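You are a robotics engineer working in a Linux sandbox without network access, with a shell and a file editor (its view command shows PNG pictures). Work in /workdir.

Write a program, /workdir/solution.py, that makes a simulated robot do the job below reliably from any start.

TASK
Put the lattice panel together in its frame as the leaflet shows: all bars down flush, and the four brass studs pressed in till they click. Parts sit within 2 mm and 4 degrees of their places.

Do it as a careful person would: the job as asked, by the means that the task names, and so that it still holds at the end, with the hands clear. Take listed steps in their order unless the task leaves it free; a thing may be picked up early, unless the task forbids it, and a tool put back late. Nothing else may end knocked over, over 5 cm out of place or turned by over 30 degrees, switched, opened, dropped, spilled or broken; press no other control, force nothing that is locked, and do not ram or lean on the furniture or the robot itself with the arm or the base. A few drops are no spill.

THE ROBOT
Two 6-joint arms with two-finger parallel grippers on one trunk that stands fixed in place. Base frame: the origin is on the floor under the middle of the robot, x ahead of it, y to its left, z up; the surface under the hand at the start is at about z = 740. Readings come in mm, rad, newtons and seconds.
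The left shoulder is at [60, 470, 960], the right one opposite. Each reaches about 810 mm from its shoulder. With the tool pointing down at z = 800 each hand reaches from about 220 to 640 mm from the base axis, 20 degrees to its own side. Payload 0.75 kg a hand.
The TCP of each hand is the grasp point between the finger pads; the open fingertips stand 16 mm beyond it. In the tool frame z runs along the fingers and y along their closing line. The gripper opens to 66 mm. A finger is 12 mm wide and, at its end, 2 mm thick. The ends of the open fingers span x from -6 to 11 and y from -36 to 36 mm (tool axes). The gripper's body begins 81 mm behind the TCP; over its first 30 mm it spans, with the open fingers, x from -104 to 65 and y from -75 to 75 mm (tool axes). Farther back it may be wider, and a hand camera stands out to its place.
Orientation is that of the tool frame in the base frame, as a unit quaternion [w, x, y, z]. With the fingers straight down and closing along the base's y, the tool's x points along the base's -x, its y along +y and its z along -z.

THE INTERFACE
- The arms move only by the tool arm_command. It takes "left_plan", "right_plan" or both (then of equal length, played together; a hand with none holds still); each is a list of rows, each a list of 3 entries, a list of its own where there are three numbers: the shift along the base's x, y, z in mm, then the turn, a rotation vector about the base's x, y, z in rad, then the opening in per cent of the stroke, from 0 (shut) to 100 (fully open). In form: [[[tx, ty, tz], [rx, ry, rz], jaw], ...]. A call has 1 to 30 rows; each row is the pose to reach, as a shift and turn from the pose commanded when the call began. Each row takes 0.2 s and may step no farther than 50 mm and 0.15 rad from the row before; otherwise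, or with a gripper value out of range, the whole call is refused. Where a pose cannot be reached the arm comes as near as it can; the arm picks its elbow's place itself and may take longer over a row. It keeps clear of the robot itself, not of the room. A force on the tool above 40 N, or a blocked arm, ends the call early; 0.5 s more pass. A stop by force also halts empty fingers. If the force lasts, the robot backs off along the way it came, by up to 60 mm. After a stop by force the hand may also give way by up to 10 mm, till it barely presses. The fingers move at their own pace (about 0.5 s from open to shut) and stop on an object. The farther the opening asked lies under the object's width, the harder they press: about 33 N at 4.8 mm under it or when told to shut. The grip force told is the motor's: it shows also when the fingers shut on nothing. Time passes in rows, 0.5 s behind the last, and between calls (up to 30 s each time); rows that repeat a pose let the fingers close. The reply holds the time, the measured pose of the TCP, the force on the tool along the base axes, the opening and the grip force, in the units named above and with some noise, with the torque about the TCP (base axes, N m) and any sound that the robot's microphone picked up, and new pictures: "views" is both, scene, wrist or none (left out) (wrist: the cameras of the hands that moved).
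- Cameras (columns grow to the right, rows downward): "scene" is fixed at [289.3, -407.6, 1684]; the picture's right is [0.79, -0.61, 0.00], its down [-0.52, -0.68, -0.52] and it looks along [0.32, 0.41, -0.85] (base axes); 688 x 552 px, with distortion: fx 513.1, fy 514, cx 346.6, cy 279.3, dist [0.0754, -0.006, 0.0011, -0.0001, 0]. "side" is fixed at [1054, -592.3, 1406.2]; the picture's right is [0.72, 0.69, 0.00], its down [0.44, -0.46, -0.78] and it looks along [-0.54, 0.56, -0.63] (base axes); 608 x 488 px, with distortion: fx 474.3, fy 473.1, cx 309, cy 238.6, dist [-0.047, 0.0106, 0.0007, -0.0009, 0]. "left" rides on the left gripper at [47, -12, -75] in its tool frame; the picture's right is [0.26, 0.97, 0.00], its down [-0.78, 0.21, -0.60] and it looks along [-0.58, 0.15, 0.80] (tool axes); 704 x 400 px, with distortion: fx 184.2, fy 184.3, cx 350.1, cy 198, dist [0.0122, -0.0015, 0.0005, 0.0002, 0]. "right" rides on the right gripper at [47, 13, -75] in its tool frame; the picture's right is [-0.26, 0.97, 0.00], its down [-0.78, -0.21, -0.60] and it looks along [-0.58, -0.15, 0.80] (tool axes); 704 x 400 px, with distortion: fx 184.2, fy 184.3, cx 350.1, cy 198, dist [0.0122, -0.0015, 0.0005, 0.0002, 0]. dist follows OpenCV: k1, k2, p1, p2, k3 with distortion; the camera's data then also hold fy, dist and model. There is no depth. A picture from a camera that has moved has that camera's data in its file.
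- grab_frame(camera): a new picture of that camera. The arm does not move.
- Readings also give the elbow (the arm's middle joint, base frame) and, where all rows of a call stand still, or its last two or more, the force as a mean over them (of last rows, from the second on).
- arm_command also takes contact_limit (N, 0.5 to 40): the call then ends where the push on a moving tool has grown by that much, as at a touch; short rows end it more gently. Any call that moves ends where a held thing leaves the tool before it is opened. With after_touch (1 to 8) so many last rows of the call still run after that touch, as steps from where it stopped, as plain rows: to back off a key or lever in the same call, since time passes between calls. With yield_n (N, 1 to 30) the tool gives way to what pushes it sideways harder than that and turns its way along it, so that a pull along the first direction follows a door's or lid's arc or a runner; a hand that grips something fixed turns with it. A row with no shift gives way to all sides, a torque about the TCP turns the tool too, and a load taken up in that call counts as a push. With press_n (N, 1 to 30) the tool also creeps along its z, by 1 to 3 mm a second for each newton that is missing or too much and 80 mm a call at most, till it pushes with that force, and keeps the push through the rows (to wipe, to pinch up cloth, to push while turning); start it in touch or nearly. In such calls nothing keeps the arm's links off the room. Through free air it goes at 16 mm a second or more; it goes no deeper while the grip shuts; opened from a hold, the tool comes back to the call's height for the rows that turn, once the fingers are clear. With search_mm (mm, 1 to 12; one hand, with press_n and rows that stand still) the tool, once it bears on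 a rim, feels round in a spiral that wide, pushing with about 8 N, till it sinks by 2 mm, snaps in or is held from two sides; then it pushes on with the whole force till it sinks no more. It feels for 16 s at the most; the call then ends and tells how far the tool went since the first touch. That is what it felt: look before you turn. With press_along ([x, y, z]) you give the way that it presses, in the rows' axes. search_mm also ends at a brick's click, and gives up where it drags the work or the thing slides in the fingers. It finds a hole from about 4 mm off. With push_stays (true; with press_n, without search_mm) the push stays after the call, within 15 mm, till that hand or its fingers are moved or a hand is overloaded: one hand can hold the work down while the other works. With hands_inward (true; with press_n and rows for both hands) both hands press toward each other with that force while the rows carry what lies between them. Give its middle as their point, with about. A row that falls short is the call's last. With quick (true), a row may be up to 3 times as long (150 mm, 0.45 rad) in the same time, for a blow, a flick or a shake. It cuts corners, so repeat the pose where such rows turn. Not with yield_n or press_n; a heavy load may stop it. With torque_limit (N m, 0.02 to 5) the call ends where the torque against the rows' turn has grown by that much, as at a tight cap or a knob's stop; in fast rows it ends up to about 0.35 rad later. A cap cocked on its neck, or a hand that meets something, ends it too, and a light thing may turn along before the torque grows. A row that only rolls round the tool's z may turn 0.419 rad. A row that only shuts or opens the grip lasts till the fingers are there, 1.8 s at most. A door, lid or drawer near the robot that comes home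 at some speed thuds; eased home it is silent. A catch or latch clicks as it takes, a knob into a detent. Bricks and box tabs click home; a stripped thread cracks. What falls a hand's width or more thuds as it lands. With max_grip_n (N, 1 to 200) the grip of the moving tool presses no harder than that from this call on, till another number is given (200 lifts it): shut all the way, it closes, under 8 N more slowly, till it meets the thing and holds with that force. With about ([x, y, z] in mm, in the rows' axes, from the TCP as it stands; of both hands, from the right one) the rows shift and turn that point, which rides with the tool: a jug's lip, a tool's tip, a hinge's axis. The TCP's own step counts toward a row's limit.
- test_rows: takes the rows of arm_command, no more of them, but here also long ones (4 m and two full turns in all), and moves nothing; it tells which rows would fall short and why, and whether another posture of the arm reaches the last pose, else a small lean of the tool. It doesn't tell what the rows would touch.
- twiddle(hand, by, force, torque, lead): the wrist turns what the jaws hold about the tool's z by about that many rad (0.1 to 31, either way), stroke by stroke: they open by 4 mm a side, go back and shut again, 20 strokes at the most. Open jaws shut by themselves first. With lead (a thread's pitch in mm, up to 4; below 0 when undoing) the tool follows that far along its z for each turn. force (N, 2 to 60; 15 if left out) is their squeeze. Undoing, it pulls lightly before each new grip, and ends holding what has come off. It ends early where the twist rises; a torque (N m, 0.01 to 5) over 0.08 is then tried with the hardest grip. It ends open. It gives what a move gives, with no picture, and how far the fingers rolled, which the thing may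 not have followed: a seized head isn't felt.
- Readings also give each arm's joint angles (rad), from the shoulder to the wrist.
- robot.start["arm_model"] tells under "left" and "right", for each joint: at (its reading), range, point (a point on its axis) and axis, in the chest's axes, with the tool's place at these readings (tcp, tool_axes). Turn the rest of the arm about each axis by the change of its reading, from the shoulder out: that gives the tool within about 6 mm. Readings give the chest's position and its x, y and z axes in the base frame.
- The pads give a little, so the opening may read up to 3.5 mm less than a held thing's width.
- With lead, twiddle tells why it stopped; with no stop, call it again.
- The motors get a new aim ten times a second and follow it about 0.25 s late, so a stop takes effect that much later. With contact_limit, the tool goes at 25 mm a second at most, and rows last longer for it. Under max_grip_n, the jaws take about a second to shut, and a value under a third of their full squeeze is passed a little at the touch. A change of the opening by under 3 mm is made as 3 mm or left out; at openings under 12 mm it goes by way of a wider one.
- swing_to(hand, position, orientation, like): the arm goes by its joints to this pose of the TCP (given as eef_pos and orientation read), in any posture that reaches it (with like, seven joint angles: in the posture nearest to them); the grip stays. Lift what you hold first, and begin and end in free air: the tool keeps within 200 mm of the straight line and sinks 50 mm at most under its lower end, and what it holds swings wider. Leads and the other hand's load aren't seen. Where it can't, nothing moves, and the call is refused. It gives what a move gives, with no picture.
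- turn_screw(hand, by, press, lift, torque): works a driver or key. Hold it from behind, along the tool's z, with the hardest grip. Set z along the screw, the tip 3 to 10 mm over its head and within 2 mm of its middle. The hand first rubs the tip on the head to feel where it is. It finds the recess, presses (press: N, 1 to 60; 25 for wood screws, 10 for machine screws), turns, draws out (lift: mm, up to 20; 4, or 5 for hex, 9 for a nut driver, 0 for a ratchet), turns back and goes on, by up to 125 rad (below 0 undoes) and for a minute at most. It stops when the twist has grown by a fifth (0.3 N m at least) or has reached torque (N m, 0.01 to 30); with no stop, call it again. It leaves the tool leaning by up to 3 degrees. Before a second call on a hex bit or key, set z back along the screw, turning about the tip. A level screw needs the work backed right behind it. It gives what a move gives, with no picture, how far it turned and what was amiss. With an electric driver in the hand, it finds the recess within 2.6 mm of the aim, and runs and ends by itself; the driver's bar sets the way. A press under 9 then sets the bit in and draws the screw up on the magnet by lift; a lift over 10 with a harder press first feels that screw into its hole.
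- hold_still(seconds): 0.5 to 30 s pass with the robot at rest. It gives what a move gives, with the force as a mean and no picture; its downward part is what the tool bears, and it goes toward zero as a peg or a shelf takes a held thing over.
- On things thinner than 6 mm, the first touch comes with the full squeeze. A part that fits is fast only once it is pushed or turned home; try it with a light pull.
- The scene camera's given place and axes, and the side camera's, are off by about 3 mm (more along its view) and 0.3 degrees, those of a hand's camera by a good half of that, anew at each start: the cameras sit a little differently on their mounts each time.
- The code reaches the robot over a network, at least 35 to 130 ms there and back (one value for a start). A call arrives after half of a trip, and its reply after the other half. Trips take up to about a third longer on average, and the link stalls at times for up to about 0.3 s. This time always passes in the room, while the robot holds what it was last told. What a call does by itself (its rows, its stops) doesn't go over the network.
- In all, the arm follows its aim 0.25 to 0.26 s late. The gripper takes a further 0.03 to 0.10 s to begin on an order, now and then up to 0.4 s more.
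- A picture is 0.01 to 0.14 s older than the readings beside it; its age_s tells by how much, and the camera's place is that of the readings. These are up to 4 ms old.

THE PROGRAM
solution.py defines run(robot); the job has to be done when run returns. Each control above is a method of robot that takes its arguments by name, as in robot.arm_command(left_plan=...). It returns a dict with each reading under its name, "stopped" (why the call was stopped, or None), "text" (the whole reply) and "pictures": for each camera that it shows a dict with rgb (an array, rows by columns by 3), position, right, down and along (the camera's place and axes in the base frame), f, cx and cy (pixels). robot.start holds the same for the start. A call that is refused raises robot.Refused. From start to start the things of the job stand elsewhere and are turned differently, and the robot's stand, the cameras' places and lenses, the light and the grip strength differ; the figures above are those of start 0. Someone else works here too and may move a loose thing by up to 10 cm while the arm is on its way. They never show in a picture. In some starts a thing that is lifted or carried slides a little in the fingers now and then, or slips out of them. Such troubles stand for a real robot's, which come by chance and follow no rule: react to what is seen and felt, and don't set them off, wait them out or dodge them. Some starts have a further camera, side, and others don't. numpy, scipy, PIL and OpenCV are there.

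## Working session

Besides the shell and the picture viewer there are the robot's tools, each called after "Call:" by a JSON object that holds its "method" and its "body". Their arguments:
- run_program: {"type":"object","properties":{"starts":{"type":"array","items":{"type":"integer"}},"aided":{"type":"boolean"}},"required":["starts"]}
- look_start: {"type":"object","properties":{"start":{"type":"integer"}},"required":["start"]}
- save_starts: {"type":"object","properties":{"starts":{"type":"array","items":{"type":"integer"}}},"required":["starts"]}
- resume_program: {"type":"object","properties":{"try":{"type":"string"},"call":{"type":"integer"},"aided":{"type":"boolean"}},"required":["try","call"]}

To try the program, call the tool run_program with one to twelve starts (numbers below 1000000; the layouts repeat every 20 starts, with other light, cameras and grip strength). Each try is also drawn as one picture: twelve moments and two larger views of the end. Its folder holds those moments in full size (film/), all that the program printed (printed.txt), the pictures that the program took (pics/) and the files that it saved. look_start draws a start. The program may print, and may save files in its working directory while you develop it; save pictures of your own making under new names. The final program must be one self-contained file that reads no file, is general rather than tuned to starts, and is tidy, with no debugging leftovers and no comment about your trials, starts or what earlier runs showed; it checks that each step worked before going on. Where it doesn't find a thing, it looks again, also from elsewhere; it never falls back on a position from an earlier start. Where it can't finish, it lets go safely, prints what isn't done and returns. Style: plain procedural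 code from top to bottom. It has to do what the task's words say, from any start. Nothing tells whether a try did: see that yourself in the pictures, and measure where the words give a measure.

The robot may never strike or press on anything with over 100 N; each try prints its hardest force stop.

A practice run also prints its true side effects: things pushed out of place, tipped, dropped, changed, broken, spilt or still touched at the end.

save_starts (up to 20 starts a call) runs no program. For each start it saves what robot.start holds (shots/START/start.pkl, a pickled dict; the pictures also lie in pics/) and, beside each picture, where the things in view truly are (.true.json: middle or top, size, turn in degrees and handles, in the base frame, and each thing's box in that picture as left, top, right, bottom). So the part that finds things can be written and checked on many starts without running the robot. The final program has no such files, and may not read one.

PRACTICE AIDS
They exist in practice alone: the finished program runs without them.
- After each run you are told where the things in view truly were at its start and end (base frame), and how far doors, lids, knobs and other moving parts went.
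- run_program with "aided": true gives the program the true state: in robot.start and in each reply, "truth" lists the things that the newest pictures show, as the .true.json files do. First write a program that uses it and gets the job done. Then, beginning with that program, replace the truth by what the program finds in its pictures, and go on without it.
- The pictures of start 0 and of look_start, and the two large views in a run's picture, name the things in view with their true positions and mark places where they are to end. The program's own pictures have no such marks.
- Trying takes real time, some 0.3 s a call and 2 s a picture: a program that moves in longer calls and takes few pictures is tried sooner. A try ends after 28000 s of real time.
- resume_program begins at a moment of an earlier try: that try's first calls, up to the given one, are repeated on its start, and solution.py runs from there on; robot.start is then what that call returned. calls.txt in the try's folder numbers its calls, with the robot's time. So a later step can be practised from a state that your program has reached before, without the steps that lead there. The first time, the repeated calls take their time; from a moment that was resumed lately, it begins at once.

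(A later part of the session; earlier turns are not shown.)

```bash
cd /workdir; cat src/50_plan.py src/55_find.py
```

```text
# ---------------------------------------------------------------- planning

HALF_LENGTH = {"long": INNER[0] + TENON, "short": INNER[1] + TENON, "stud": 0.0}
HOVER = 55.0                    # how high a part is carried over its place
RELEASE = 3.0                   # how high over its seat a part is let go


def hand_pose(tip, heading, lean, roll=0.0):
    """The tool with its fingertips at tip; they point down, ahead by lean and to the left by roll."""
    axes = turn(UP * heading) @ turn(X * roll) @ turn(-Y * lean) @ np.diag([-1.0, 1.0, -1.0])
    return pose_of(tip - TIP * axes[:, 2], axes)


def hand_points(opening):
    """Points along the fingers and round the gripper's body, in the tool's axes."""
    share = (np.linspace(0, 1, 18) ** 1.6)[:, None, None]
    finger = (FINGER[0][:4] * (1 - share) + FINGER[0][4:] * share).reshape(-1, 3) + [0, opening / 2, 0]
    return np.vstack([finger, finger * [1, -1, 1], block((-104, -20, 65), (-75, 0, 75), (-81,)), block((60,), (-25, 25), (-66,))])


def outline_points(kind):
    shape = SHAPES[kind]
    low, high = shape["low"].min(0), shape["high"].max(0)
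    return block(np.linspace(low[0], high[0], 2 + int(high[0] / 6)), (low[1], high[1]), (low[2], high[2]))


def axis_points(part):
    half = HALF_LENGTH[part["kind"]]
    return apply(part["pose"], np.linspace(-X, X, 1 + int(half)) * half)


def clearance(points, things):
    """The least distance from the points to any of the things."""
    least = 50.0
    for thing in things:
        shape, local = SHAPES[thing["kind"]], apply(inverse(thing["pose"]), points)
        local = local[np.all((local > shape["low"].min(0) - least) & (local < shape["high"].max(0) + least), axis=1), None]
        if len(local):
            least = min(least, np.linalg.norm(np.maximum(shape["low"] - local, local - shape["high"]).clip(0), axis=2).min())
    return least


def side_holds(rolls, depth, costs):
    """Holds across a bar at one of its teeth, which cost more or less from the near end to the far one.

    A rolled hand tips the bar over to itself as it shuts.
    """
    holds = []
    for k, heading, lean, roll in product(range(-2, 3), (0, np.pi), np.radians(range(0, 41, 5)), np.radians(rolls)):
        ahead, c, s = np.cos(heading), np.cos(roll), abs(np.sin(roll))
        middle = X * (PITCH * k + ahead * (2.4 + 10 * np.sin(lean)))
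        tip, opening = middle + UP * (HEIGHT / 2 - depth + 7 * np.sin(lean)), 25.0
        take = pose = hand_pose(tip, heading, lean)
        if roll:
            side = Y * ahead * np.sign(roll)
            normal = side * c + UP * s
            lower = middle - side * (WIDTH / 2 + 2) + UP * (HEIGHT / 2 - depth + 2 * s + 7 * np.sin(lean) * c)
            opening = WIDTH / 2 * c + HEIGHT / 2 * s + 3 - lower @ normal
            take = hand_pose(lower + normal * opening / 2, heading, lean, roll)
            pose = hand_pose(tip + UP * 10 * s, heading, lean)
        holds.append({"take": take, "pose": pose, "opening": opening, "width": WIDTH, "across": Y, "pads": X * PITCH * k,
                      "cost": costs[2 + round(k * ahead)] + ((lean - 0.3) / 0.3) ** 2 + (roll / 0.25) ** 2 + 2 * bool(roll)})
    return holds


def tooth_holds():
    """Holds along a long bar, with a finger in the notch on either side of a tooth."""
    holds = []
    for k, heading, lean in product(range(-2, 3), (np.pi / 2, -np.pi / 2), np.radians(range(10, 41, 5))):
        pose = hand_pose(X * PITCH * k + Y * np.sin(heading) * (1 + 7 * np.cos(lean)) + UP * (1.5 + 7 * np.sin(lean)), heading, lean)
        holds.append({"take": pose, "pose": pose, "opening": PITCH - NOTCH + 6, "width": PITCH - NOTCH, "across": X,
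                      "pads": X * PITCH * k + UP * 6, "cost": 3 + 0.4 * k * k + ((lean - 0.3) / 0.3) ** 2})
    return holds


def head_holds():
    """Holds on the head of an upright stud."""
    holds = []
    for heading, lean in product(np.radians(range(0, 360, 20)), np.radians(range(0, 46, 5))):
        ahead, across = turn(UP * heading).T[:2]
        pose = hand_pose(7 * np.cos(lean) * ahead + UP * (2 + 7 * np.sin(lean)), heading, lean)
        holds.append({"take": pose, "pose": pose, "opening": 2 * HEAD_RADIUS + 9, "width": 2 * HEAD_RADIUS, "across": across,
                      "pads": UP * 6, "cost": ((lean - 0.3) / 0.3) ** 2})
    return holds


HOLDS = {"long": side_holds([0], 21, (1, 0.3, 0, 1.3, 3)) + tooth_holds(), "short": side_holds([0], 17, (0, 3, 3, 4, 5)), "stud": head_holds()}
ROUGH_HOLDS = {kind: side_holds([-35, -25, -15, 0, 15, 25, 35], 21, (1, 0.3, 0, 1.3, 3)) * (kind != "stud") for kind in HOLDS}


def strain(arm, tool, things, opening):
    """What it costs to work at this pose of the tool: little when it is well in reach and clear of the things."""
    shoulder = arm["points"][1] + arm["errors"][6:9]
    stretch = max(length(tool[:3, 3] + UP * rise - tool[:3, 2] * arm["forearm"] - shoulder) for rise in (0, HOVER))
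    joints = solve(arm, tool) if stretch < 597 else None
    if joints is None or joints[4] < 0.3 or abs(joints[5]) > 2.6:
        return np.inf
    points = apply(tool, hand_points(opening))
    room = min(clearance(points, things), 5 * (points[:, 2].min() - TABLE_Z))
    return np.inf if room < 0.5 else (max(0, stretch - 570) / 8) ** 2 + max(0, 5 - room) + 6 * max(0, 0.6 - joints[4]) + 0.1 * joints[5] ** 2


def best_carry(arms, things, part, places, holds):
    """The cheapest way for one hand to take the part to one of the places: (cost, arm, hold, place)."""
    others = [thing for thing in things if thing is not part]
    best = (np.inf, None, None, None)
    for hold, arm in product(sorted(holds, key=lambda hold: hold["cost"]), arms):
        if hold["cost"] < best[0]:
            cost = hold["cost"] + strain(arm, part["pose"] @ hold["take"], others, hold["opening"])
            for extra, place in places:
                if cost + extra < best[0]:
                    total = cost + extra + strain(arm, raised(place, RELEASE) @ hold["pose"], others, hold["width"] + 7)
                    best = (total, arm, hold, place) if total < best[0] else best
    return best


def turned_ways(kind, place, cost=0.0):
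    """All the ways round that a part may lie at a place, each with a cost."""
    return [(cost, place @ flat_pose(0, 0, 0, yaw)) for yaw in np.radians(range(0, 360, 15 if kind == "stud" else 180))]


def holes_of(frame):
    return [frame @ pose_of(corner) for corner in block(*[(half, -half) for half in INNER + RAIL / 2], (HEIGHT / 2,))]


def relay_places(things, part):
    """Free places to set a part down on its way: a stud in a hole, a bar between the robot and the frame."""
    frame, others = things[0]["pose"], [thing for thing in things if thing is not part]
    if part["kind"] == "stud":
        return [hole for hole in holes_of(frame) if clearance(apply(hole, [UP * HEAD_HEIGHT / 2]), others[1:]) > 5]
    places = [frame @ flat_pose(x, -INNER[1] - RAIL - gap, 0, 0) for gap in (55, 90, 125, 160) for x in (0, 50, -50, 100)]
    return [place for place in places if clearance(apply(place, outline_points(part["kind"])), others) > 22][:4]


def plan_carry(arms, things, part, slot):
    """The next carry on a part's way to its slot, straight there or to a relay: (cost, arm, hold, place, last)."""
    kind, others = part["kind"], [thing for thing in things if thing is not part]
    best = best_carry(arms, things, part, turned_ways(kind, slot), HOLDS[kind]) + (True,)
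    if best[0] > 9:
        onward = []
        for place in relay_places(things, part):
            cost = best_carry(arms, others, {"pose": place}, turned_ways(kind, slot), HOLDS[kind])[0]
            onward += turned_ways(kind, place, 6 + cost)
        relay = best_carry(arms, things, part, onward, HOLDS[kind] + ROUGH_HOLDS[kind]) + (False,)
        best = relay if relay[0] < best[0] else best
    return best


def withdrawn(arm, tool, rise, back):
    toward = (arm["points"][1] - tool[:3, 3]) * [1, 0.5, 0]
    return pose_of(tool[:3, 3] + UP * rise + toward * back / length(toward), tool[:3, :3])


def oversteps(things, points):
    """How far points lie too low over the parts, too near the robot's trunk, and too near the leaflet."""
    x, y, z = apply(inverse(things[0]["pose"]), points).T if things else np.zeros((3, 1))
    leaflet = y - INNER[1] - RAIL - 20 - 0.35 * z - 2 * (np.abs(x) - 290).clip(0)
    return np.array([TABLE_Z + HOVER - 10 - points[:, 2].min(), 130 - points[:, 0].min(), leaflet.max()])


def travel(arm, things, goal, opening=None):
    """Go to a pose over the table by a way on which the hand and its load stay clear. Tells whether it got there."""
    load = [apply(thing["grip"], outline_points(thing["kind"])) for thing in things if thing["state"] == "held"]
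    points = np.vstack([hand_points(STROKE)] + load)
    too_low = oversteps(things, apply(tool_pose(arm), points))[0]
    if too_low > 2:
        move(arm, raised(tool_pose(arm), too_low + 8), speed=15)
    start = tool_pose(arm)
    allowed = np.max([oversteps(things, apply(pose, points)) for pose in (start, goal)], axis=0).clip(0) + 3
    for rise, back in ((0, 0), (0, 50), (25, 15), (25, 80), (55, 40), (55, 130), (90, 90), (90, 200), (150, 150)):
        vias = [solve(arm, withdrawn(arm, pose, rise, back)) for pose in (start, goal)] if rise or back else []
        path = [joints for joints in vias if joints is not None] + [solve(arm, goal)]
        if path[-1] is not None:
            way = np.vstack([np.linspace(a, b, 14) for a, b in zip([arm["joints"]] + path, path)])
            if all(np.all(oversteps(things, apply(tool_pose(arm, joints), points)) < allowed) for joints in way):
                return drive(arm, path, opening=opening)
    return False


def park(arm, things):
    """Fold the arm away to its own side."""
    shoulder = arm["points"][1]
    rest = hand_pose([shoulder[0] + 190, 0.95 * shoulder[1], TABLE_Z + 170], 0.0, 0.0)
    return length(difference(tool_pose(arm), rest)[:3]) < 40 or travel(arm, things, rest)


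# ---------------------------------------------------------------- finding things

CELL = 2.0
AREA = np.dstack(np.meshgrid(np.arange(170, 900, CELL), np.arange(-600, 640, CELL)))    # the table within reach
COUNTS = {"long": len(LONG_PLACES), "short": len(SHORT_PLACES), "stud": len(HOLDER_PLACES)}
TOP_TONES = {"frame": (-0.2, 0.48), "long": (0.15, 0.7), "short": (0.55, 0.38)}
ON_TABLE = spread_in(np.eye(3), (3, 3, 0, 0, 0, 0.03))


def resting(kind, quarters=0):
    """The pose of a part that lies on the table, rolled over by so many quarter turns."""
    pose = pose_of([0, 0, 0], turn(X * quarters * np.pi / 2))
    return raised(pose, TABLE_Z - apply(pose, SHAPES[kind]["points"])[:, 2].min())


def likeness(camera, kind, level):
    """For each cell of the area: how much the picture shows the colour of this kind at that level."""
    pixels = project(camera, apply(inverse(camera["pose"]), np.dstack([AREA, np.full(AREA.shape[:2], level)])))
    rgb = sample(camera["image"], pixels)
    if kind == "stud":
        like = (((rgb[..., 1] - rgb[..., 2]) / (rgb[..., 1] + rgb[..., 2] + 0.2) - 0.12) / 0.15).clip(0, 1)
    else:
        like = np.exp(-0.5 * (((tone(rgb) - TOP_TONES[kind]) / 0.22) ** 2).sum(2))
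    return (like * in_view(camera, pixels)).astype(np.float32)


def top_view(kind, poses):
    """The level of some parts' tops, and weights that count for these tops and against a band round them."""
    reach = int(max(np.abs(apply(pose, SHAPES[kind]["points"])[:, :2]).sum(1).max() for pose in poses) / CELL) + 5
    cells, depth = CELL * np.arange(-reach, reach + 1), 12 if kind == "stud" else 2
    far = cast(UP * (TABLE_Z + 1e4), block(cells, cells, (-1e4,)), [{"kind": kind, "pose": pose} for pose in poses])[0]
    heights = 1e4 * (1 - far).reshape(len(cells), -1).T
    top = (heights > heights.max() - depth).astype(np.float32)
    band = cv2.dilate(top, np.ones((7, 7), np.uint8)) - top
    return TABLE_Z + heights.max() - depth / 3, top / top.sum() - band / band.sum()


def sightings(camera, kind, poses, count):
    """Shifts and turns on the table that bring these parts to where the picture looks most like them: (score, pose)."""
    level, weights = top_view(kind, poses)
    like, middle = likeness(camera, kind, level), (len(weights) - 1) / 2
    best, yaws = np.zeros_like(like), np.zeros_like(like)
    for yaw in np.arange(0, 180 if abs(poses[0][2, 2]) > 0.9 else 360, 2.5):
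        turned = cv2.warpAffine(weights, cv2.getRotationMatrix2D((middle, middle), -yaw, 1), weights.shape)
        score = cv2.filter2D(like, -1, turned, borderType=cv2.BORDER_CONSTANT)
        yaws[score > best], best = yaw, np.maximum(best, score)
    peaks = np.argwhere((best > 0.25) & (best == cv2.dilate(best, np.ones((9, 9), np.uint8))))
    peaks = sorted(map(tuple, peaks), key=lambda peak: -best[peak])[:count]
    return [(best[peak], flat_pose(*AREA[peak], 0, np.radians(yaws[peak]))) for peak in peaks]


def missing(things, kind):
    return COUNTS[kind] - sum(thing["kind"] == kind for thing in things)


def find_frame(camera, things):
    """Put the frame first among the things, its y pointing away from the robot."""
    for _, place in sightings(camera, "frame", [resting("frame")], 3):
        pose = place @ resting("frame") @ flat_pose(0, 0, 0, np.pi * (place[0, 1] < 0))
        frame = refit(camera, [], {"kind": "frame", "state": "fixed"}, [pose], ON_TABLE)
        if frame["match"] > 0.45:
            return things.append(frame)


def find_holder(camera, things):
    """Find the holder by the row of studs that stand in it."""
    top = pose_of(UP * (TABLE_Z + HOLDER_HEIGHT))
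    row = [top @ pose_of(X * x) for x in HOLDER_PLACES]
    for score, place in sightings(camera, "stud", row, 1):
        guesses = [nudged(place @ top, np.r_[shift, 0, 0, 0]) for shift in block((-7, 0, 7), (-7, 0, 7), (0,))]
        holder = refit(camera, things, {"kind": "holder", "state": "loose"}, guesses, ON_TABLE, (3, 2, 2))
        if score > 0.45 and holder["match"] > 0.45:
            things += [holder] + [{"kind": "stud", "state": "loose", "pose": holder["pose"] @ pose_of(X * x)} for x in HOLDER_PLACES]


def find_bars(camera, things, kind, quarters):
    """Add the bars that lie on the table and are not known yet."""
    rests = [resting(kind, quarter) for quarter in quarters]
    seen = [(score, place @ rest) for rest in rests for score, place in sightings(camera, kind, [rest], 14)]
    for score, pose in sorted(seen, key=lambda sighting: -sighting[0]):
        if missing(things, kind) and clearance(axis_points({"kind": kind, "pose": pose}), things) > 2:
            bar = refit(camera, things, {"kind": kind, "state": "loose"}, [pose], ON_TABLE, (3, 2, 2))
            if bar["match"] > 0.55 and bar["seen"] > 25:
                things.append(bar)


def find_all(camera, things):
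    """Add whatever the picture shows of the things that are not known yet."""
    if not things:
        find_frame(camera, things)
    if things and not any(thing["kind"] == "holder" for thing in things):
        find_holder(camera, things)
    for quarters, kind in product(([0], [1, 2]), ("short", "long")):
        if things and missing(things, kind):
            find_bars(camera, things, kind, quarters)


def viewpoints(arm, things):
    """Poses of the tool from which its camera overlooks the frame and the table on its own side."""
    side, middle = np.sign(arm["points"][1][1]), things[0]["pose"][:3, 3] if things else [560, 0, TABLE_Z]
    views = ((-120, 110, 130, -30, 10), (-60, 100, 75, -90, 25), (-60, 220, 75, -10, 25), (-150, 330, 170, 0, 10), (-300, 130, 170, -20, 0))
    return [hand_pose(np.add(middle, [x, side * y, z]), side * np.radians(heading), np.radians(lean)) for x, y, z, heading, lean in views]


def make_way(arms, things, busy=None):
    return all([park(arm, things) for arm in arms if arm is not busy])


def gone(camera, thing):
    """Whether the picture shows bare table along a stretch of where a loose bar is believed to be."""
    if thing["kind"] not in ("long", "short") or thing["state"] != "loose":
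        return False
    pixels = project(camera, apply(inverse(camera["pose"]), axis_points(thing)))
    brightness, redness = tone(sample(camera["image"], pixels[None]))[0].T
    return np.sum(in_view(camera, pixels) & (np.abs(brightness) < 0.35) & (redness < 0.15)) > 4


def survey(arms, things):
    """Check the things in the fixed camera's picture and find those that are not known, if need be with
    the hands' cameras. An arm that has not yet learnt its errors looks round as well."""
    make_way(arms, things)
    camera = camera_of(arms[0]["robot"].grab_frame(camera="scene")["pictures"]["scene"])
    things[:] = [thing for thing in things if not gone(camera, thing)]
    find_all(camera, things)
    for arm in arms:
        for view in viewpoints(arm, things):
            wanted = arm["good looks"] < 3 or any(missing(things, kind) for kind in COUNTS)
            if wanted and make_way(arms, things, arm) and travel(arm, things, view, STROKE / 2):
                find_all(look(arm, things), things)
```

```bash
cd /workdir; cat src/60_bars.py src/70_studs.py src/80_main.py
```

```text
# ---------------------------------------------------------------- taking and setting down

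def lift(arm):
    move(arm, raised(tool_pose(arm), 22), speed=12)
    move(arm, raised(tool_pose(arm), HOVER - 22), speed=20)


def holding(arm, part):
    return abs(arm["gap"] - part["hold"]["width"] + 0.9) < 2.5


def take(arm, things, part, hold):
    """Pick the part up. Tells whether it is now in the hand."""
    if not travel(arm, things, raised(part["pose"] @ hold["take"], HOVER), hold["opening"]):
        return False
    believed = part["pose"]
    if not make_sure(look(arm, things), things, part):
        return False
    if part["kind"] != "stud" and length(difference(part["pose"], believed)[:3]) > 7:
        return False
    place, goal = part["pose"], part["pose"] @ hold["take"]
    above = raised(goal @ pose_of(-8 * UP), 16)
    move(arm, above, speed=25)
    settle(arm, above, place, (3, 1.2, 3))
    move(arm, goal, speed=15)
    settle(arm, goal, place, (1.2, 1.0, 1.2))
    grip(arm, 0)
    part.update(arm=arm, hold=hold, grip=inverse(hold["pose"]) @ inverse(tool_pose(arm)) @ goal)
    if holding(arm, part):
        part["state"] = "held"
    else:
        grip(arm, hold["opening"])
    lift(arm)
    return part["state"] == "held" and holding(arm, part)


def carry(arm, things, part, place):
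    """Bring the held part over the place and see how it sits in the fingers."""
    in_hand = inverse(part["grip"])
    if not (travel(arm, things, raised(place, HOVER) @ in_hand) and holding(arm, part)):
        return False
    move(arm, raised(place, 38) @ in_hand, speed=16)
    make_sure(look(arm, things), things, part)
    return holding(arm, part)


def let_go(arm, part, pose):
    """Open the hand a little and draw it straight up."""
    grip(arm, part["hold"]["width"] + 7)
    part.update(state="loose", pose=pose)
    lift(arm)
    return True


def put_down(arm, part, place):
    """Set the held bar on the table."""
    in_hand = inverse(part["grip"])
    move(arm, raised(place, 12) @ in_hand, speed=20)
    settle(arm, raised(place, 12) @ in_hand, place, (4, 4, 3), HALF_LENGTH[part["kind"]])
    return move(arm, raised(place, -1) @ in_hand, speed=6, force=TOUCH) and holding(arm, part) and let_go(arm, part, place)


# ---------------------------------------------------------------- the bars

# Heights of a bar's leading and trailing end on its way into the slot.
DIPS = {"long": ((17, 27), (5, 21), (4, 16), (2, 1)), "short": ((25, 48), (8, 40), (7.5, 17), (3, -1))}


def slanted(slot, half, heights, shift=0.0):
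    """A bar over its slot with its two ends (at -half and at half) at these heights, shifted along itself."""
    return slot @ pose_of([shift, 0, np.mean(heights)], turn(Y * np.arcsin((heights[0] - heights[1]) / (2 * half))))


def end_heights(pose, slot, half):
    return apply(inverse(slot) @ pose, [[-half, 0, 0], [half, 0, 0]])[:, 2]


def dip(arm, bar, slot, aside):
    """Dip one end of the bar into its pocket, slide it against the pocket's back and lower the other end.

    A long bar goes in with the end far from the fingers first; a short one with the near end, so that
    the crossings guide the rest of it one after the other.
    """
    half, far = HALF_LENGTH[bar["kind"]], 1 if bar["hold"]["pads"][0] + 20 * bar["hold"]["pose"][0, 0] < 0 else -1
    end, (over, dipped, nearly, down) = far if bar["kind"] == "long" else -far, DIPS[bar["kind"]]
    slot, push = slot @ pose_of(Y * aside), 2 * end * slot[:3, 0]

    def goal(heights, shift):
        return slanted(slot, half, heights[::-end], end * shift) @ inverse(bar["grip"])

    move(arm, goal(over, -3), speed=12)
    settle(arm, goal(over, -3), slot, (1.5, 1.0, 3), half)
    move(arm, goal(dipped, -3), speed=5, force=TOUCH)
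    settle(arm, goal(dipped, -3), slot @ pose_of(end * half * X), (2, 1.5, 2.2), force=TOUCH)
    move(arm, goal(dipped, 0), speed=2, force=push)
    shift = end * (inverse(slot) @ tool_pose(arm) @ bar["grip"])[0, 3]
    move(arm, goal(nearly, shift), speed=5, force=push)
    settle(arm, goal(nearly, shift), slot @ pose_of(-end * half * X), (9, 1.0, 5), force=push)
    move(arm, goal(down, shift), speed=4, force=push)


def pivoted(arm, part, angle):
    """The held part's pose if it has turned between the pads."""
    pads = apply(part["grip"], part["hold"]["pads"])
    return tool_pose(arm) @ pose_of(pads, turn(Y * angle)) @ pose_of(-pads) @ part["grip"]


def check_grip(arm, things, part):
    """See how the held part sits in the fingers after a touch that may have turned it."""
    camera = look(arm, things)
    found = refit(camera, things, part, [pivoted(arm, part, angle) for angle in (0, -0.03, 0.03, -0.065, 0.065)], spread_of(part))
    if found["match"] > 0.4:
        part.update(pose=found["pose"], grip=inverse(tool_pose(arm)) @ found["pose"])


def seat_bar(arm, things, bar, slot):
    """Lower the held bar into its slot. Tells whether both ends went in; if not, the bar is lifted clear again."""
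    for aside in (0, 0.7, -0.7):
        dip(arm, bar, slot, aside)
        check_grip(arm, things, bar)
        if holding(arm, bar) and end_heights(bar["pose"], slot, HALF_LENGTH[bar["kind"]]).max() < 8:
            return True
        move(arm, raised(tool_pose(arm), 24), speed=12)
        if not holding(arm, bar) or length(difference(bar["grip"], inverse(bar["hold"]["pose"]))[3:]) > 0.06:
            break
    return False


def inspect(arm, things, bar, slot):
    """Look from the side at a bar that lies in or on its slot: the heights of its ends; None if it is not seen there."""
    half, heading = HALF_LENGTH[bar["kind"]], -np.sign(arm["points"][1][1]) * np.radians(50)
    travel(arm, things, hand_pose(slot[:3, 3] + turn(UP * heading) @ [-80, 0, 105], heading, np.radians(35)))
    guesses = [slanted(slot, half, heights) for heights in product((0, HEIGHT / 2), repeat=2)]
    found = refit(look(arm, things), things, bar, guesses, spread_in(slot[:3, :3], (0.5, 0.3, 2, 0, 0.015, 0.002)))
    if found["match"] < 0.45:
        return None
    bar["pose"] = found["pose"]
    return end_heights(bar["pose"], slot, half)


# ---------------------------------------------------------------- the studs

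def seat_stud(arm, things, stud, hole):
    """Lower the held stud till its pin is in the hole. Tells whether it went in; if not, it is lifted clear again."""
    for aside in np.array([0 * X, 0 * X, X, Y, -X, -Y]) * 0.8:
        over, entered, down = (hole @ pose_of(aside + UP * height) @ inverse(stud["grip"]) for height in (PIN_LENGTH + 4, 7, RELEASE))
        move(arm, over, speed=12)
        settle(arm, over, raised(hole, 4), (0.8, 0.8, 2))
        move(arm, entered, speed=4, force=TOUCH)
        if (tool_pose(arm) @ stud["grip"])[2, 3] - hole[2, 3] < PIN_LENGTH - 3.5:
            move(arm, down, speed=4, force=TOUCH)
            if holding(arm, stud) and (tool_pose(arm) @ stud["grip"])[2, 3] - hole[2, 3] < 8:
                return True
        move(arm, raised(hole, 30) @ inverse(stud["grip"]), speed=8)
        if not holding(arm, stud):
            break
        make_sure(look(arm, things), things, stud)
    return False


def pressing_pose(arm, things, spot):
    """The best pose in which the shut fingertips touch the spot from above: (cost, pose)."""
    ray, best = spot - arm["points"][1], (np.inf, None)
    for lean in np.radians(range(10, 47, 4)):
        pose = hand_pose(spot, np.arctan2(ray[1], ray[0]), lean) @ pose_of(-7 * X)
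        cost = strain(arm, raised(pose, 6), things, 0) + (lean / 0.3) ** 2
        best = (cost, pose) if cost < best[0] else best
    return best


def press(arm, goal, forces):
    """Touch down at the goal and push harder step by step, keeping the fingertips on the spot. Tells whether it clicked."""
    move(arm, raised(goal, 4), speed=15)
    settle(arm, raised(goal, 4), pose_of(apply(goal, UP * TIP)), (1, 1, 2))
    move(arm, raised(goal, -1), speed=3, force=TOUCH)
    joints, back, clicked = arm["joints"], np.zeros(3), False
    for force in forces:
        push = effort(arm, joints, back - UP * force)
        played = send(arm, [joints - sag(arm, joints) + push + 0.7 * push.clip(-FRICTION, FRICTION)] * 3)
        clicked = any(word in str(arm["reply"].get("heard")) for word in ("snap", "click"))
        slip = (apply(tool_pose(arm), UP * TIP) - apply(goal, UP * TIP)) * [1, 1, 0]
        if clicked or not played or length(slip) > 6:
            break
        back -= 0.8 * slip
    send(arm, [joints - sag(arm, joints)] * 2)
    lift(arm)
    return clicked


def stud_height(camera, things, stud, hole):
    """How high the stud stands over its seat in the hole; None if it is not seen there."""
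    found = refit(camera, things, stud, [raised(hole, height) for height in (0, PROUD, 8)], spread_in(np.eye(3), (0.3, 0.3, 2, 0, 0, 0)))
    if found["match"] < 0.45:
        return None
    stud["pose"] = found["pose"]
    return found["pose"][2, 3] - hole[2, 3]


def press_stud(arms, things, stud, hole):
    """Press a stud that stands in its hole. Tells whether it clicked home."""
    spot = apply(hole, UP * (PROUD + HEAD_HEIGHT))
    _, goal, arm = min((pressing_pose(arm, things, spot) + (arm,) for arm in arms), key=lambda choice: choice[0])
    if goal is None or not make_way(arms, things, arm) or not travel(arm, things, raised(goal, 40), 0):
        return False
    look(arm, things)
    return press(arm, goal, range(8, 37, 4))


# ---------------------------------------------------------------- the job

NAMES = {"long": "long bar", "short": "short bar", "stud": "stud"}


def slots_of(things):
    """The places to fill, in order. Short bars start in the middle; studs go first to the holes far from them."""
    frame, studs = things[0]["pose"], [thing["pose"][:3, 3] for thing in things if thing["kind"] == "stud"] or [np.zeros(3)]
    slots = [("long", frame @ flat_pose(0, y, 0, 0)) for y in LONG_PLACES]
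    slots += [("short", frame @ flat_pose(x, 0, 0, np.pi / 2)) for x in SHORT_PLACES[[3, 2, 1, 0, 4, 5]]]
    return slots + [("stud", hole) for hole in sorted(holes_of(frame), key=lambda hole: -length(hole[:3, 3] - studs[-1] * [0, 1, 1]))]


def forget(things, part):
    things[:] = [thing for thing in things if thing is not part]


def lower_into(arm, things, part, place, last):
    """Set the held part down at the place and let go. Tells whether it got there."""
    if not carry(arm, things, part, place):
        return False
    if part["kind"] == "stud":
        return seat_stud(arm, things, part, place) and let_go(arm, part, raised(place, PROUD))
    if last:
        return seat_bar(arm, things, part, place) and let_go(arm, part, place)
    return put_down(arm, part, place)


def set_aside(arm, things, part, origin):
    """Free the hand of a part that could not be placed: at a relay, where it came from, or straight down."""
    others = [thing for thing in things if thing is not part]
    places = [way for place in relay_places(things, part) + [origin] for _, way in turned_ways(part["kind"], place)]
    places.sort(key=lambda place: strain(arm, raised(place, RELEASE) @ inverse(part["grip"]), others, part["hold"]["width"] + 7))
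    for place in places[:3]:
        if holding(arm, part) and lower_into(arm, things, part, place, False):
            return
    if holding(arm, part):
        points = apply(tool_pose(arm) @ part["grip"], outline_points(part["kind"]))
        drop = next(d for d in range(1000) if points[:, 2].min() - d < TABLE_Z or clearance(points - UP * d, others) < 1)
        move(arm, raised(tool_pose(arm), -drop), speed=8)
    let_go(arm, part, tool_pose(arm) @ part["grip"])
    forget(things, part)


def finish(arms, things, part, slot, camera):
    """See that a part that was let go in its slot is home, and press it if it is a stud. It stays loose if not."""
    if part["kind"] == "stud":
        height = stud_height(camera, things, part, slot)
        home = height is not None and height < 5 and press_stud(arms, things, part, slot)
    else:
        height = inspect(camera, things, part, slot)
        home = height is not None and height.max() < 3
    if home:
        part.update(state="home", pose=slot)
    elif height is None:
        forget(things, part)
    return home


def fill(arms, things, kind, slot):
    """Bring a part of this kind home in the slot, carry by carry. Tells whether that was done."""
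    for _ in range(9):
        if missing(things, kind):
            survey(arms, things)
        plans = [plan_carry(arms, things, part, slot) + (part,) for part in things if part["kind"] == kind and part["state"] == "loose"]
        _, arm, hold, place, last, part = min(plans + [(1e3, None, None, None, None, None)], key=lambda plan: plan[0])
        if arm is None or not make_way(arms, things, arm):
            return False
        origin = part["pose"]
        if take(arm, things, part, hold) and lower_into(arm, things, part, place, last):
            camera = look(arm, things)
            if last and finish(arms, things, part, place, camera):
                return True
        else:
            hold["cost"] += 1.5
            if part["state"] == "held":
                set_aside(arm, things, part, origin)
            else:
                forget(things, part)
    return False


def run(robot):
    arms, things = [arm_of(robot, hand) for hand in HANDS], []
    for arm in arms:
        take_control(arm)
    survey(arms, things)
    slots = slots_of(things) if things else []
    while slots and fill(arms, things, *slots[0]):
        slots.pop(0)
    make_way(arms, things)
    if not things:
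        print("Not done: the frame was not found.")
    elif slots:
        print("Not done:", ", ".join(NAMES[kind] for kind, _ in slots), "still to be put in.")
    else:
        print("Done: all bars are flush and the four studs have clicked.")
```

```bash
cd /workdir; cat devtail.py exp21.py mk.sh t2.py
```

```text
import pickle as _pickle, time as _time
np.set_printoptions(linewidth=220,suppress=True,precision=1)
def tr(*a):
    with open('trace.txt','a') as f: print(*a,file=f)
class Rec:
    def __init__(s,robot): s.r=robot;s.start=robot.start;s.Refused=robot.Refused;s.n=0;s.t=0;s.pics=0
    def __getattr__(s,n):
        def f(**k):
            r=getattr(s.r,n)(**k);s.n+=1;s.pics+=len(r.get('pictures') or {});s.t=r.get('t',s.t)
            if r.get('stopped'): tr('   STOPPED call',s.n,r['stopped'])
            new={k for k in set(r)-set(s.start)-{'text','stopped','taken','pictures','truth','left_mean force','right_mean force'} if 'allow a turn' not in k and not k.startswith('stop')}
            if new: tr('   KEYS call',s.n,{k:r[k] for k in new})
            import re
            m=re.search(r'[^\n]*(sound|click|thud)[^\n]*',r.get('text',''))
            if m: tr('   SOUND call',s.n,m.group(0)[:200])
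            return r
        return f
def truth_things(L):
    out=[]
    for t in L:
        k={'long teak bar':'long','short ash bar':'short','brass stud':'stud','lattice frame':'frame'}.get(t['name'])
        if k:
            c=list(t['centre']); 
            if k=='stud': c[2]+=0
            out.append(dict(kind=k,pose=flat_pose(*c,np.radians(t['yaw'])),tilt=t.get('tilt')))
    return out
def overlay(camera,things,sc=1,gap=3.0):
    im=np.clip(camera['image']*140,0,255)[:,:,::-1].astype(np.uint8).copy()
    im[camera['hidden'],0]=np.minimum(im[camera['hidden'],0],215)+40
    im=cv2.resize(im,None,fx=sc,fy=sc,interpolation=cv2.INTER_CUBIC)
    e=edge_points(camera,things,gap)
    if len(e['owner']):
        px=edge_pixels(camera,things,e)[0]; s,x=edge_profiles(camera,e,px,2)
        ok=((s>.3)&(np.abs(x)<1)).any(1)
        for p,o in zip(px,ok):
            cv2.circle(im,tuple((((p+.5)*sc-.5)*8).round().astype(int).tolist()),6,(0,255,0) if o else (255,0,255),-1,cv2.LINE_AA,3)
    return im
def rel(A,B):
    d=inverse(B)@A;return 'p %s r %s'%(d[:3,3].round(1),(turn_vector(d[:3,:3])*1000).round(0))
def plain(things): return [{k:v for k,v in t.items() if k!='arm'} for t in things]
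FOCUS={}
_look=look
def look(arm,things,*a,**k):
    b=tool_pose(arm);before=_pickle.dumps(dict(arm={k:v for k,v in arm.items() if k not in('robot','reply')},things=plain(things)))
    c=_look(arm,things,*a,**k);d=difference(tool_pose(arm),b);n=arm['robot'].n
    s='  look %d %s m%.2f/%d shift %.1f %.0f'%(n,arm['hand'][0],c['match'],c['seen'],length(d[:3]),length(d[3:])*1000)
    for t in things:
        if t['state']=='held': s+=' held m%.2f/%d grip %s'%(t['match'],t['seen'],rel(inverse(t['grip']),t['hold']['pose']))
    if FOCUS:
        t=FOCUS['part'];P=FOCUS['place'];h=HALF_LENGTH[t['kind']];e=apply(inverse(P)@t['pose'],[[-h,0,0],[h,0,0]])
        s+=' | m%.2f/%d x %.1f y %s z %s'%(t['match'],t['seen'],e[:,0].mean(),e[:,1],e[:,2])
    tr(s,'F',arm['force'])
    _pickle.dump(dict(pic=arm['robot'].pics-1,before=before,pose=c['pose'],things=plain(things),gap=arm['gap'],tool=tool_pose(arm),hand=arm['hand']),open('look_%03d.pkl'%n,'wb'))
    return c
_settle=settle
def settle(arm,goal,place,limits,reach=0.0,**k):
    n=arm['robot'].n;r=_settle(arm,goal,place,limits,reach,**k);ends=apply(place,[[reach,0,0],[-reach,0,0]])
    miss=(apply(tool_pose(arm)@inverse(goal),ends)-ends)@place[:3,:3]
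    tr('  settle',arm['robot'].n-n,r,miss.ravel());return r
def start_things(robot):
    th=truth_things(robot.start['truth'])
    th=[dict(kind='frame',pose=flat_pose(572,40,752,-np.pi/2))]+[t for t in th if t['kind']!='frame']
    for t in th: t['state']='fixed' if t['kind']=='frame' else 'loose'
    return th
def truth_now(robot):
    return truth_things(robot.grab_frame(camera='scene').get('truth',[])+robot.grab_frame(camera='side').get('truth',[]))
def truth_of(robot,part,cam='scene'):
    L=[t for t in truth_things(robot.grab_frame(camera=cam).get('truth',[])) if t['kind']==part['kind']]
    if not L: return None
    t=min(L,key=lambda t:length(t['pose'][:3,3]-part['pose'][:3,3]));tr('  TRUTH',t['pose'][:3,3],'yaw %.0f'%np.degrees(yaw_of(t['pose'])),'tilt',t['tilt']);return t
def desc(h):
    T=h['take'];z=T[:3,2]
    return '%s k=%d lean=%.0f head=%.0f'%('tooth' if h['across'][0] else 'side',round(h['pads'][0]/42),np.degrees(np.arccos(-h['pose'][2,2])),np.degrees(np.arctan2(-h['pose'][1,0],-h['pose'][0,0])))+(' roll=%.0f'%np.degrees(np.arcsin(T[2,1])) if abs(T[2,1])>.01 else '')
DRV=[]
_drive=drive
def drive(arm,path,*a,**k):
    before=arm['joints'].copy();r=_drive(arm,path,*a,**k)
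    DRV.append(dict(h=arm['hand'],before=before,path=np.array(path),after=arm['joints'].copy(),lag=arm['lag'].copy(),ok=r,aim=arm['aim'].copy(),n=arm['robot'].n));return r
def save_all(): _pickle.dump(DRV,open('drv.pkl','wb'))
def tool(p,yaw,lean,roll=0):
    d=np.radians
    return pose_of(p,turn([0,0,d(yaw)])@turn([d(roll),0,0])@turn([0,-d(lean),0])@np.diag([-1.,1,-1]))

_refit=refit
def refit(camera,things,thing,guesses,spread,*a,**k):
    r=_refit(camera,things,thing,guesses,spread,*a,**k)
    s='  refit m%.2f/%d'%(r['match'],r['seen'])
    if FOCUS:
        P=FOCUS['place'];h=HALF_LENGTH[r['kind']];e=apply(inverse(P)@r['pose'],[[-h,0,0],[h,0,0]]);s+=' x %.1f y %s z %s'%(e[:,0].mean(),e[:,1],e[:,2])
    tr(s);return r
_move=move
def move(arm,*g,**k):
    r=_move(arm,*g,**k)
    if FOCUS and FOCUS['part']['state']=='held' and 'force' in k:
        t=FOCUS['part'];P=FOCUS['place'];h=HALF_LENGTH[t['kind']];e=apply(inverse(P)@tool_pose(arm)@t['grip'],[[-h,0,0],[h,0,0]]);tr('  moved',r,'x %.1f y %s z %s'%(e[:,0].mean(),e[:,1],e[:,2]))
    elif not r: tr('  MOVE FAILED')
    return r
_send=send
def send(arm,aims,*a,**k):
    r=_send(arm,aims,*a,**k)
    if PRESS:
        d=difference(tool_pose(arm)@pose_of(UP*TIP),PRESS[0]@pose_of(UP*TIP));tr('    tip',d[:3],'rot',(d[3:]*1e3).round(0),'F',arm['force'])
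    return r
PRESS=[]
_press=press
def press(arm,goal,forces):
    PRESS.append(goal);r=_press(arm,goal,forces);PRESS.clear();return r
RESUME=None
def wrap(name,pre=None,post=None):
    f=globals()[name]
    def g(*a,**k):
        if pre: pre(*a,**k)
        r=f(*a,**k)
        if post: post(r,*a,**k)
        return r
    globals()[name]=g
G={}
def save_state(arms,things,*a):
    n=arms[0]['robot'].n
    A=[{k:v for k,v in a.items() if k not in('robot','reply')} for a in arms]
    _pickle.dump((A,plain(things),n),open('state_%03d.pkl'%n,'wb'))
def pre_take(arm,things,part,hold):
    save_state(G['arms'],things)
    tr('TAKE call',arm['robot'].n,'t %.0f'%arm['robot'].t,part['kind'],part['pose'][:3,3],arm['hand'],desc(hold),'strain %.1f'%strain(arm,part['pose']@hold['take'],[t for t in things if t is not part],hold['opening']));FOCUS.update(part=part,place=part['pose'])
wrap('take',pre_take,lambda r,arm,*a:tr('  took',r,arm['gap']))
def pre_lower(arm,things,part,place,last):
    tr('  TO',place[:2,3],last,'strain %.1f'%strain(arm,raised(place,RELEASE)@inverse(part['grip']),[t for t in things if t is not part],part['hold']['width']+7));FOCUS.update(part=part,place=place)
wrap('lower_into',pre_lower,lambda r,arm,*a:tr('  lowered',r,'call',arm['robot'].n) if r else tr('  LOWER FAILED call',arm['robot'].n,arm['gap']))
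def pre_survey(arms,things): G['arms']=arms;FOCUS.clear();save_state(arms,things);tr('SURVEY call',arms[0]['robot'].n,[missing(things,k) for k in COUNTS])
def post_survey(r,arms,things):
    tr('  found',' '.join('%s(%.0f,%.0f,%.0f%s)'%(t['kind'][:2],*t['pose'][:2,3],np.degrees(yaw_of(t['pose'])),'' if t['pose'][2,2]>.99 else ' ROLLED %.1f'%t['pose'][2,2]) for t in things if t['state']!='home'))
wrap('survey',pre_survey,post_survey)
wrap('set_aside',lambda *a:tr('SET ASIDE'))
wrap('finish',None,lambda r,*a:tr('  home' if r else '  NOT HOME'))
wrap('travel',None,lambda r,*a,**k:None if r else tr('  TRAVEL FAILED'))
wrap('dip',lambda arm,bar,slot,aside:tr('  DIP AGAIN',aside) if aside else None)
GAPS=[]
wrap('take_reading',None,lambda r,arm,reply:GAPS.append((getattr(arm['robot'],'n',0),arm['hand'],arm['gap'],reply.get('t'))))
_run=run
def run(robot):
    robot=Rec(robot)
    try:
        if not RESUME: return _run(robot)
        arms,things,robot.n=_pickle.load(open('/workdir/runs/%s/state_%03d.pkl'%RESUME,'rb'));G['arms']=arms
        for a in arms: a['robot']=robot
        for kind,slot in slots_of(things):
            if not any(t['state']=='home' and length(t['pose'][:3,3]-slot[:3,3])<5 for t in things) and not fill(arms,things,kind,slot): tr('GAVE UP');break
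        make_way(arms,things)
    finally: save_all();_pickle.dump(GAPS,open('gaps.pkl','wb'))
#!/bin/sh
cat /workdir/src/[0-8]*.py /workdir/devtail.py /workdir/$1 > /workdir/solution.py && python3 -m pyflakes /workdir/solution.py 2>/dev/null | head; python3 -c "import ast;ast.parse(open('/workdir/solution.py').read())"
exec(open('dev.py').read())
def desc(h):
    T=h['take'];z=T[:3,2]
    return '%s k=%d lean=%.0f head=%.0f'%('tooth' if h['across'][0] else 'side',round(h['pads'][0]/42),np.degrees(np.arccos(-h['pose'][2,2])),np.degrees(np.arctan2(-h['pose'][1,0],-h['pose'][0,0])))+(' roll=%.0f'%np.degrees(np.arcsin(T[2,1])) if abs(T[2,1])>.01 else '')
for st in map(int,sys.argv[2:]):
    s=pickle.load(open(f'shots/{st}/start.pkl','rb'))
    class R: start=s
    arms=[arm_of(R,h) for h in HANDS]
    th=all_truth(st);th=[t for t in th if t['kind']=='frame']+[t for t in th if t['kind']!='frame']+[dict(kind='holder',pose=flat_pose(587,-380,758,0))]
    for t in th:t['state']='loose'
    out='start %d %s'%(st,[missing(th,k) for k in COUNTS])
    for kind,slot in slots_of(th):
        for _ in range(4):
            t0=time.time()
            plans=[plan_carry(arms,th,p,slot)+(p,) for p in th if p['kind']==kind and p['state']=='loose']
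            if not plans: break
            cost,arm,hold,place,last,bar=min(plans,key=lambda p:p[0])
            if arm is None: print('  NO PLAN',kind,[(p[-1]['pose'][:2,3],np.degrees(yaw_of(p[-1]['pose']))) for p in plans]);break
            if sys.argv[1]=='v':print('  %s %s %4.0f -> %s %s %s cost %.1f  %.1fs'%(kind,bar['pose'][:2,3],np.degrees(yaw_of(bar['pose'])),place[:2,3],arm['hand'],desc(hold),cost,time.time()-t0))
            out+=' %s%s%.0f'%(arm['hand'][0] if last else arm['hand'][0].upper(),'r' if 'roll' in desc(hold) else '',cost)
            bar['pose']=place
            if last:bar['state']='home';break
    print(out)
```

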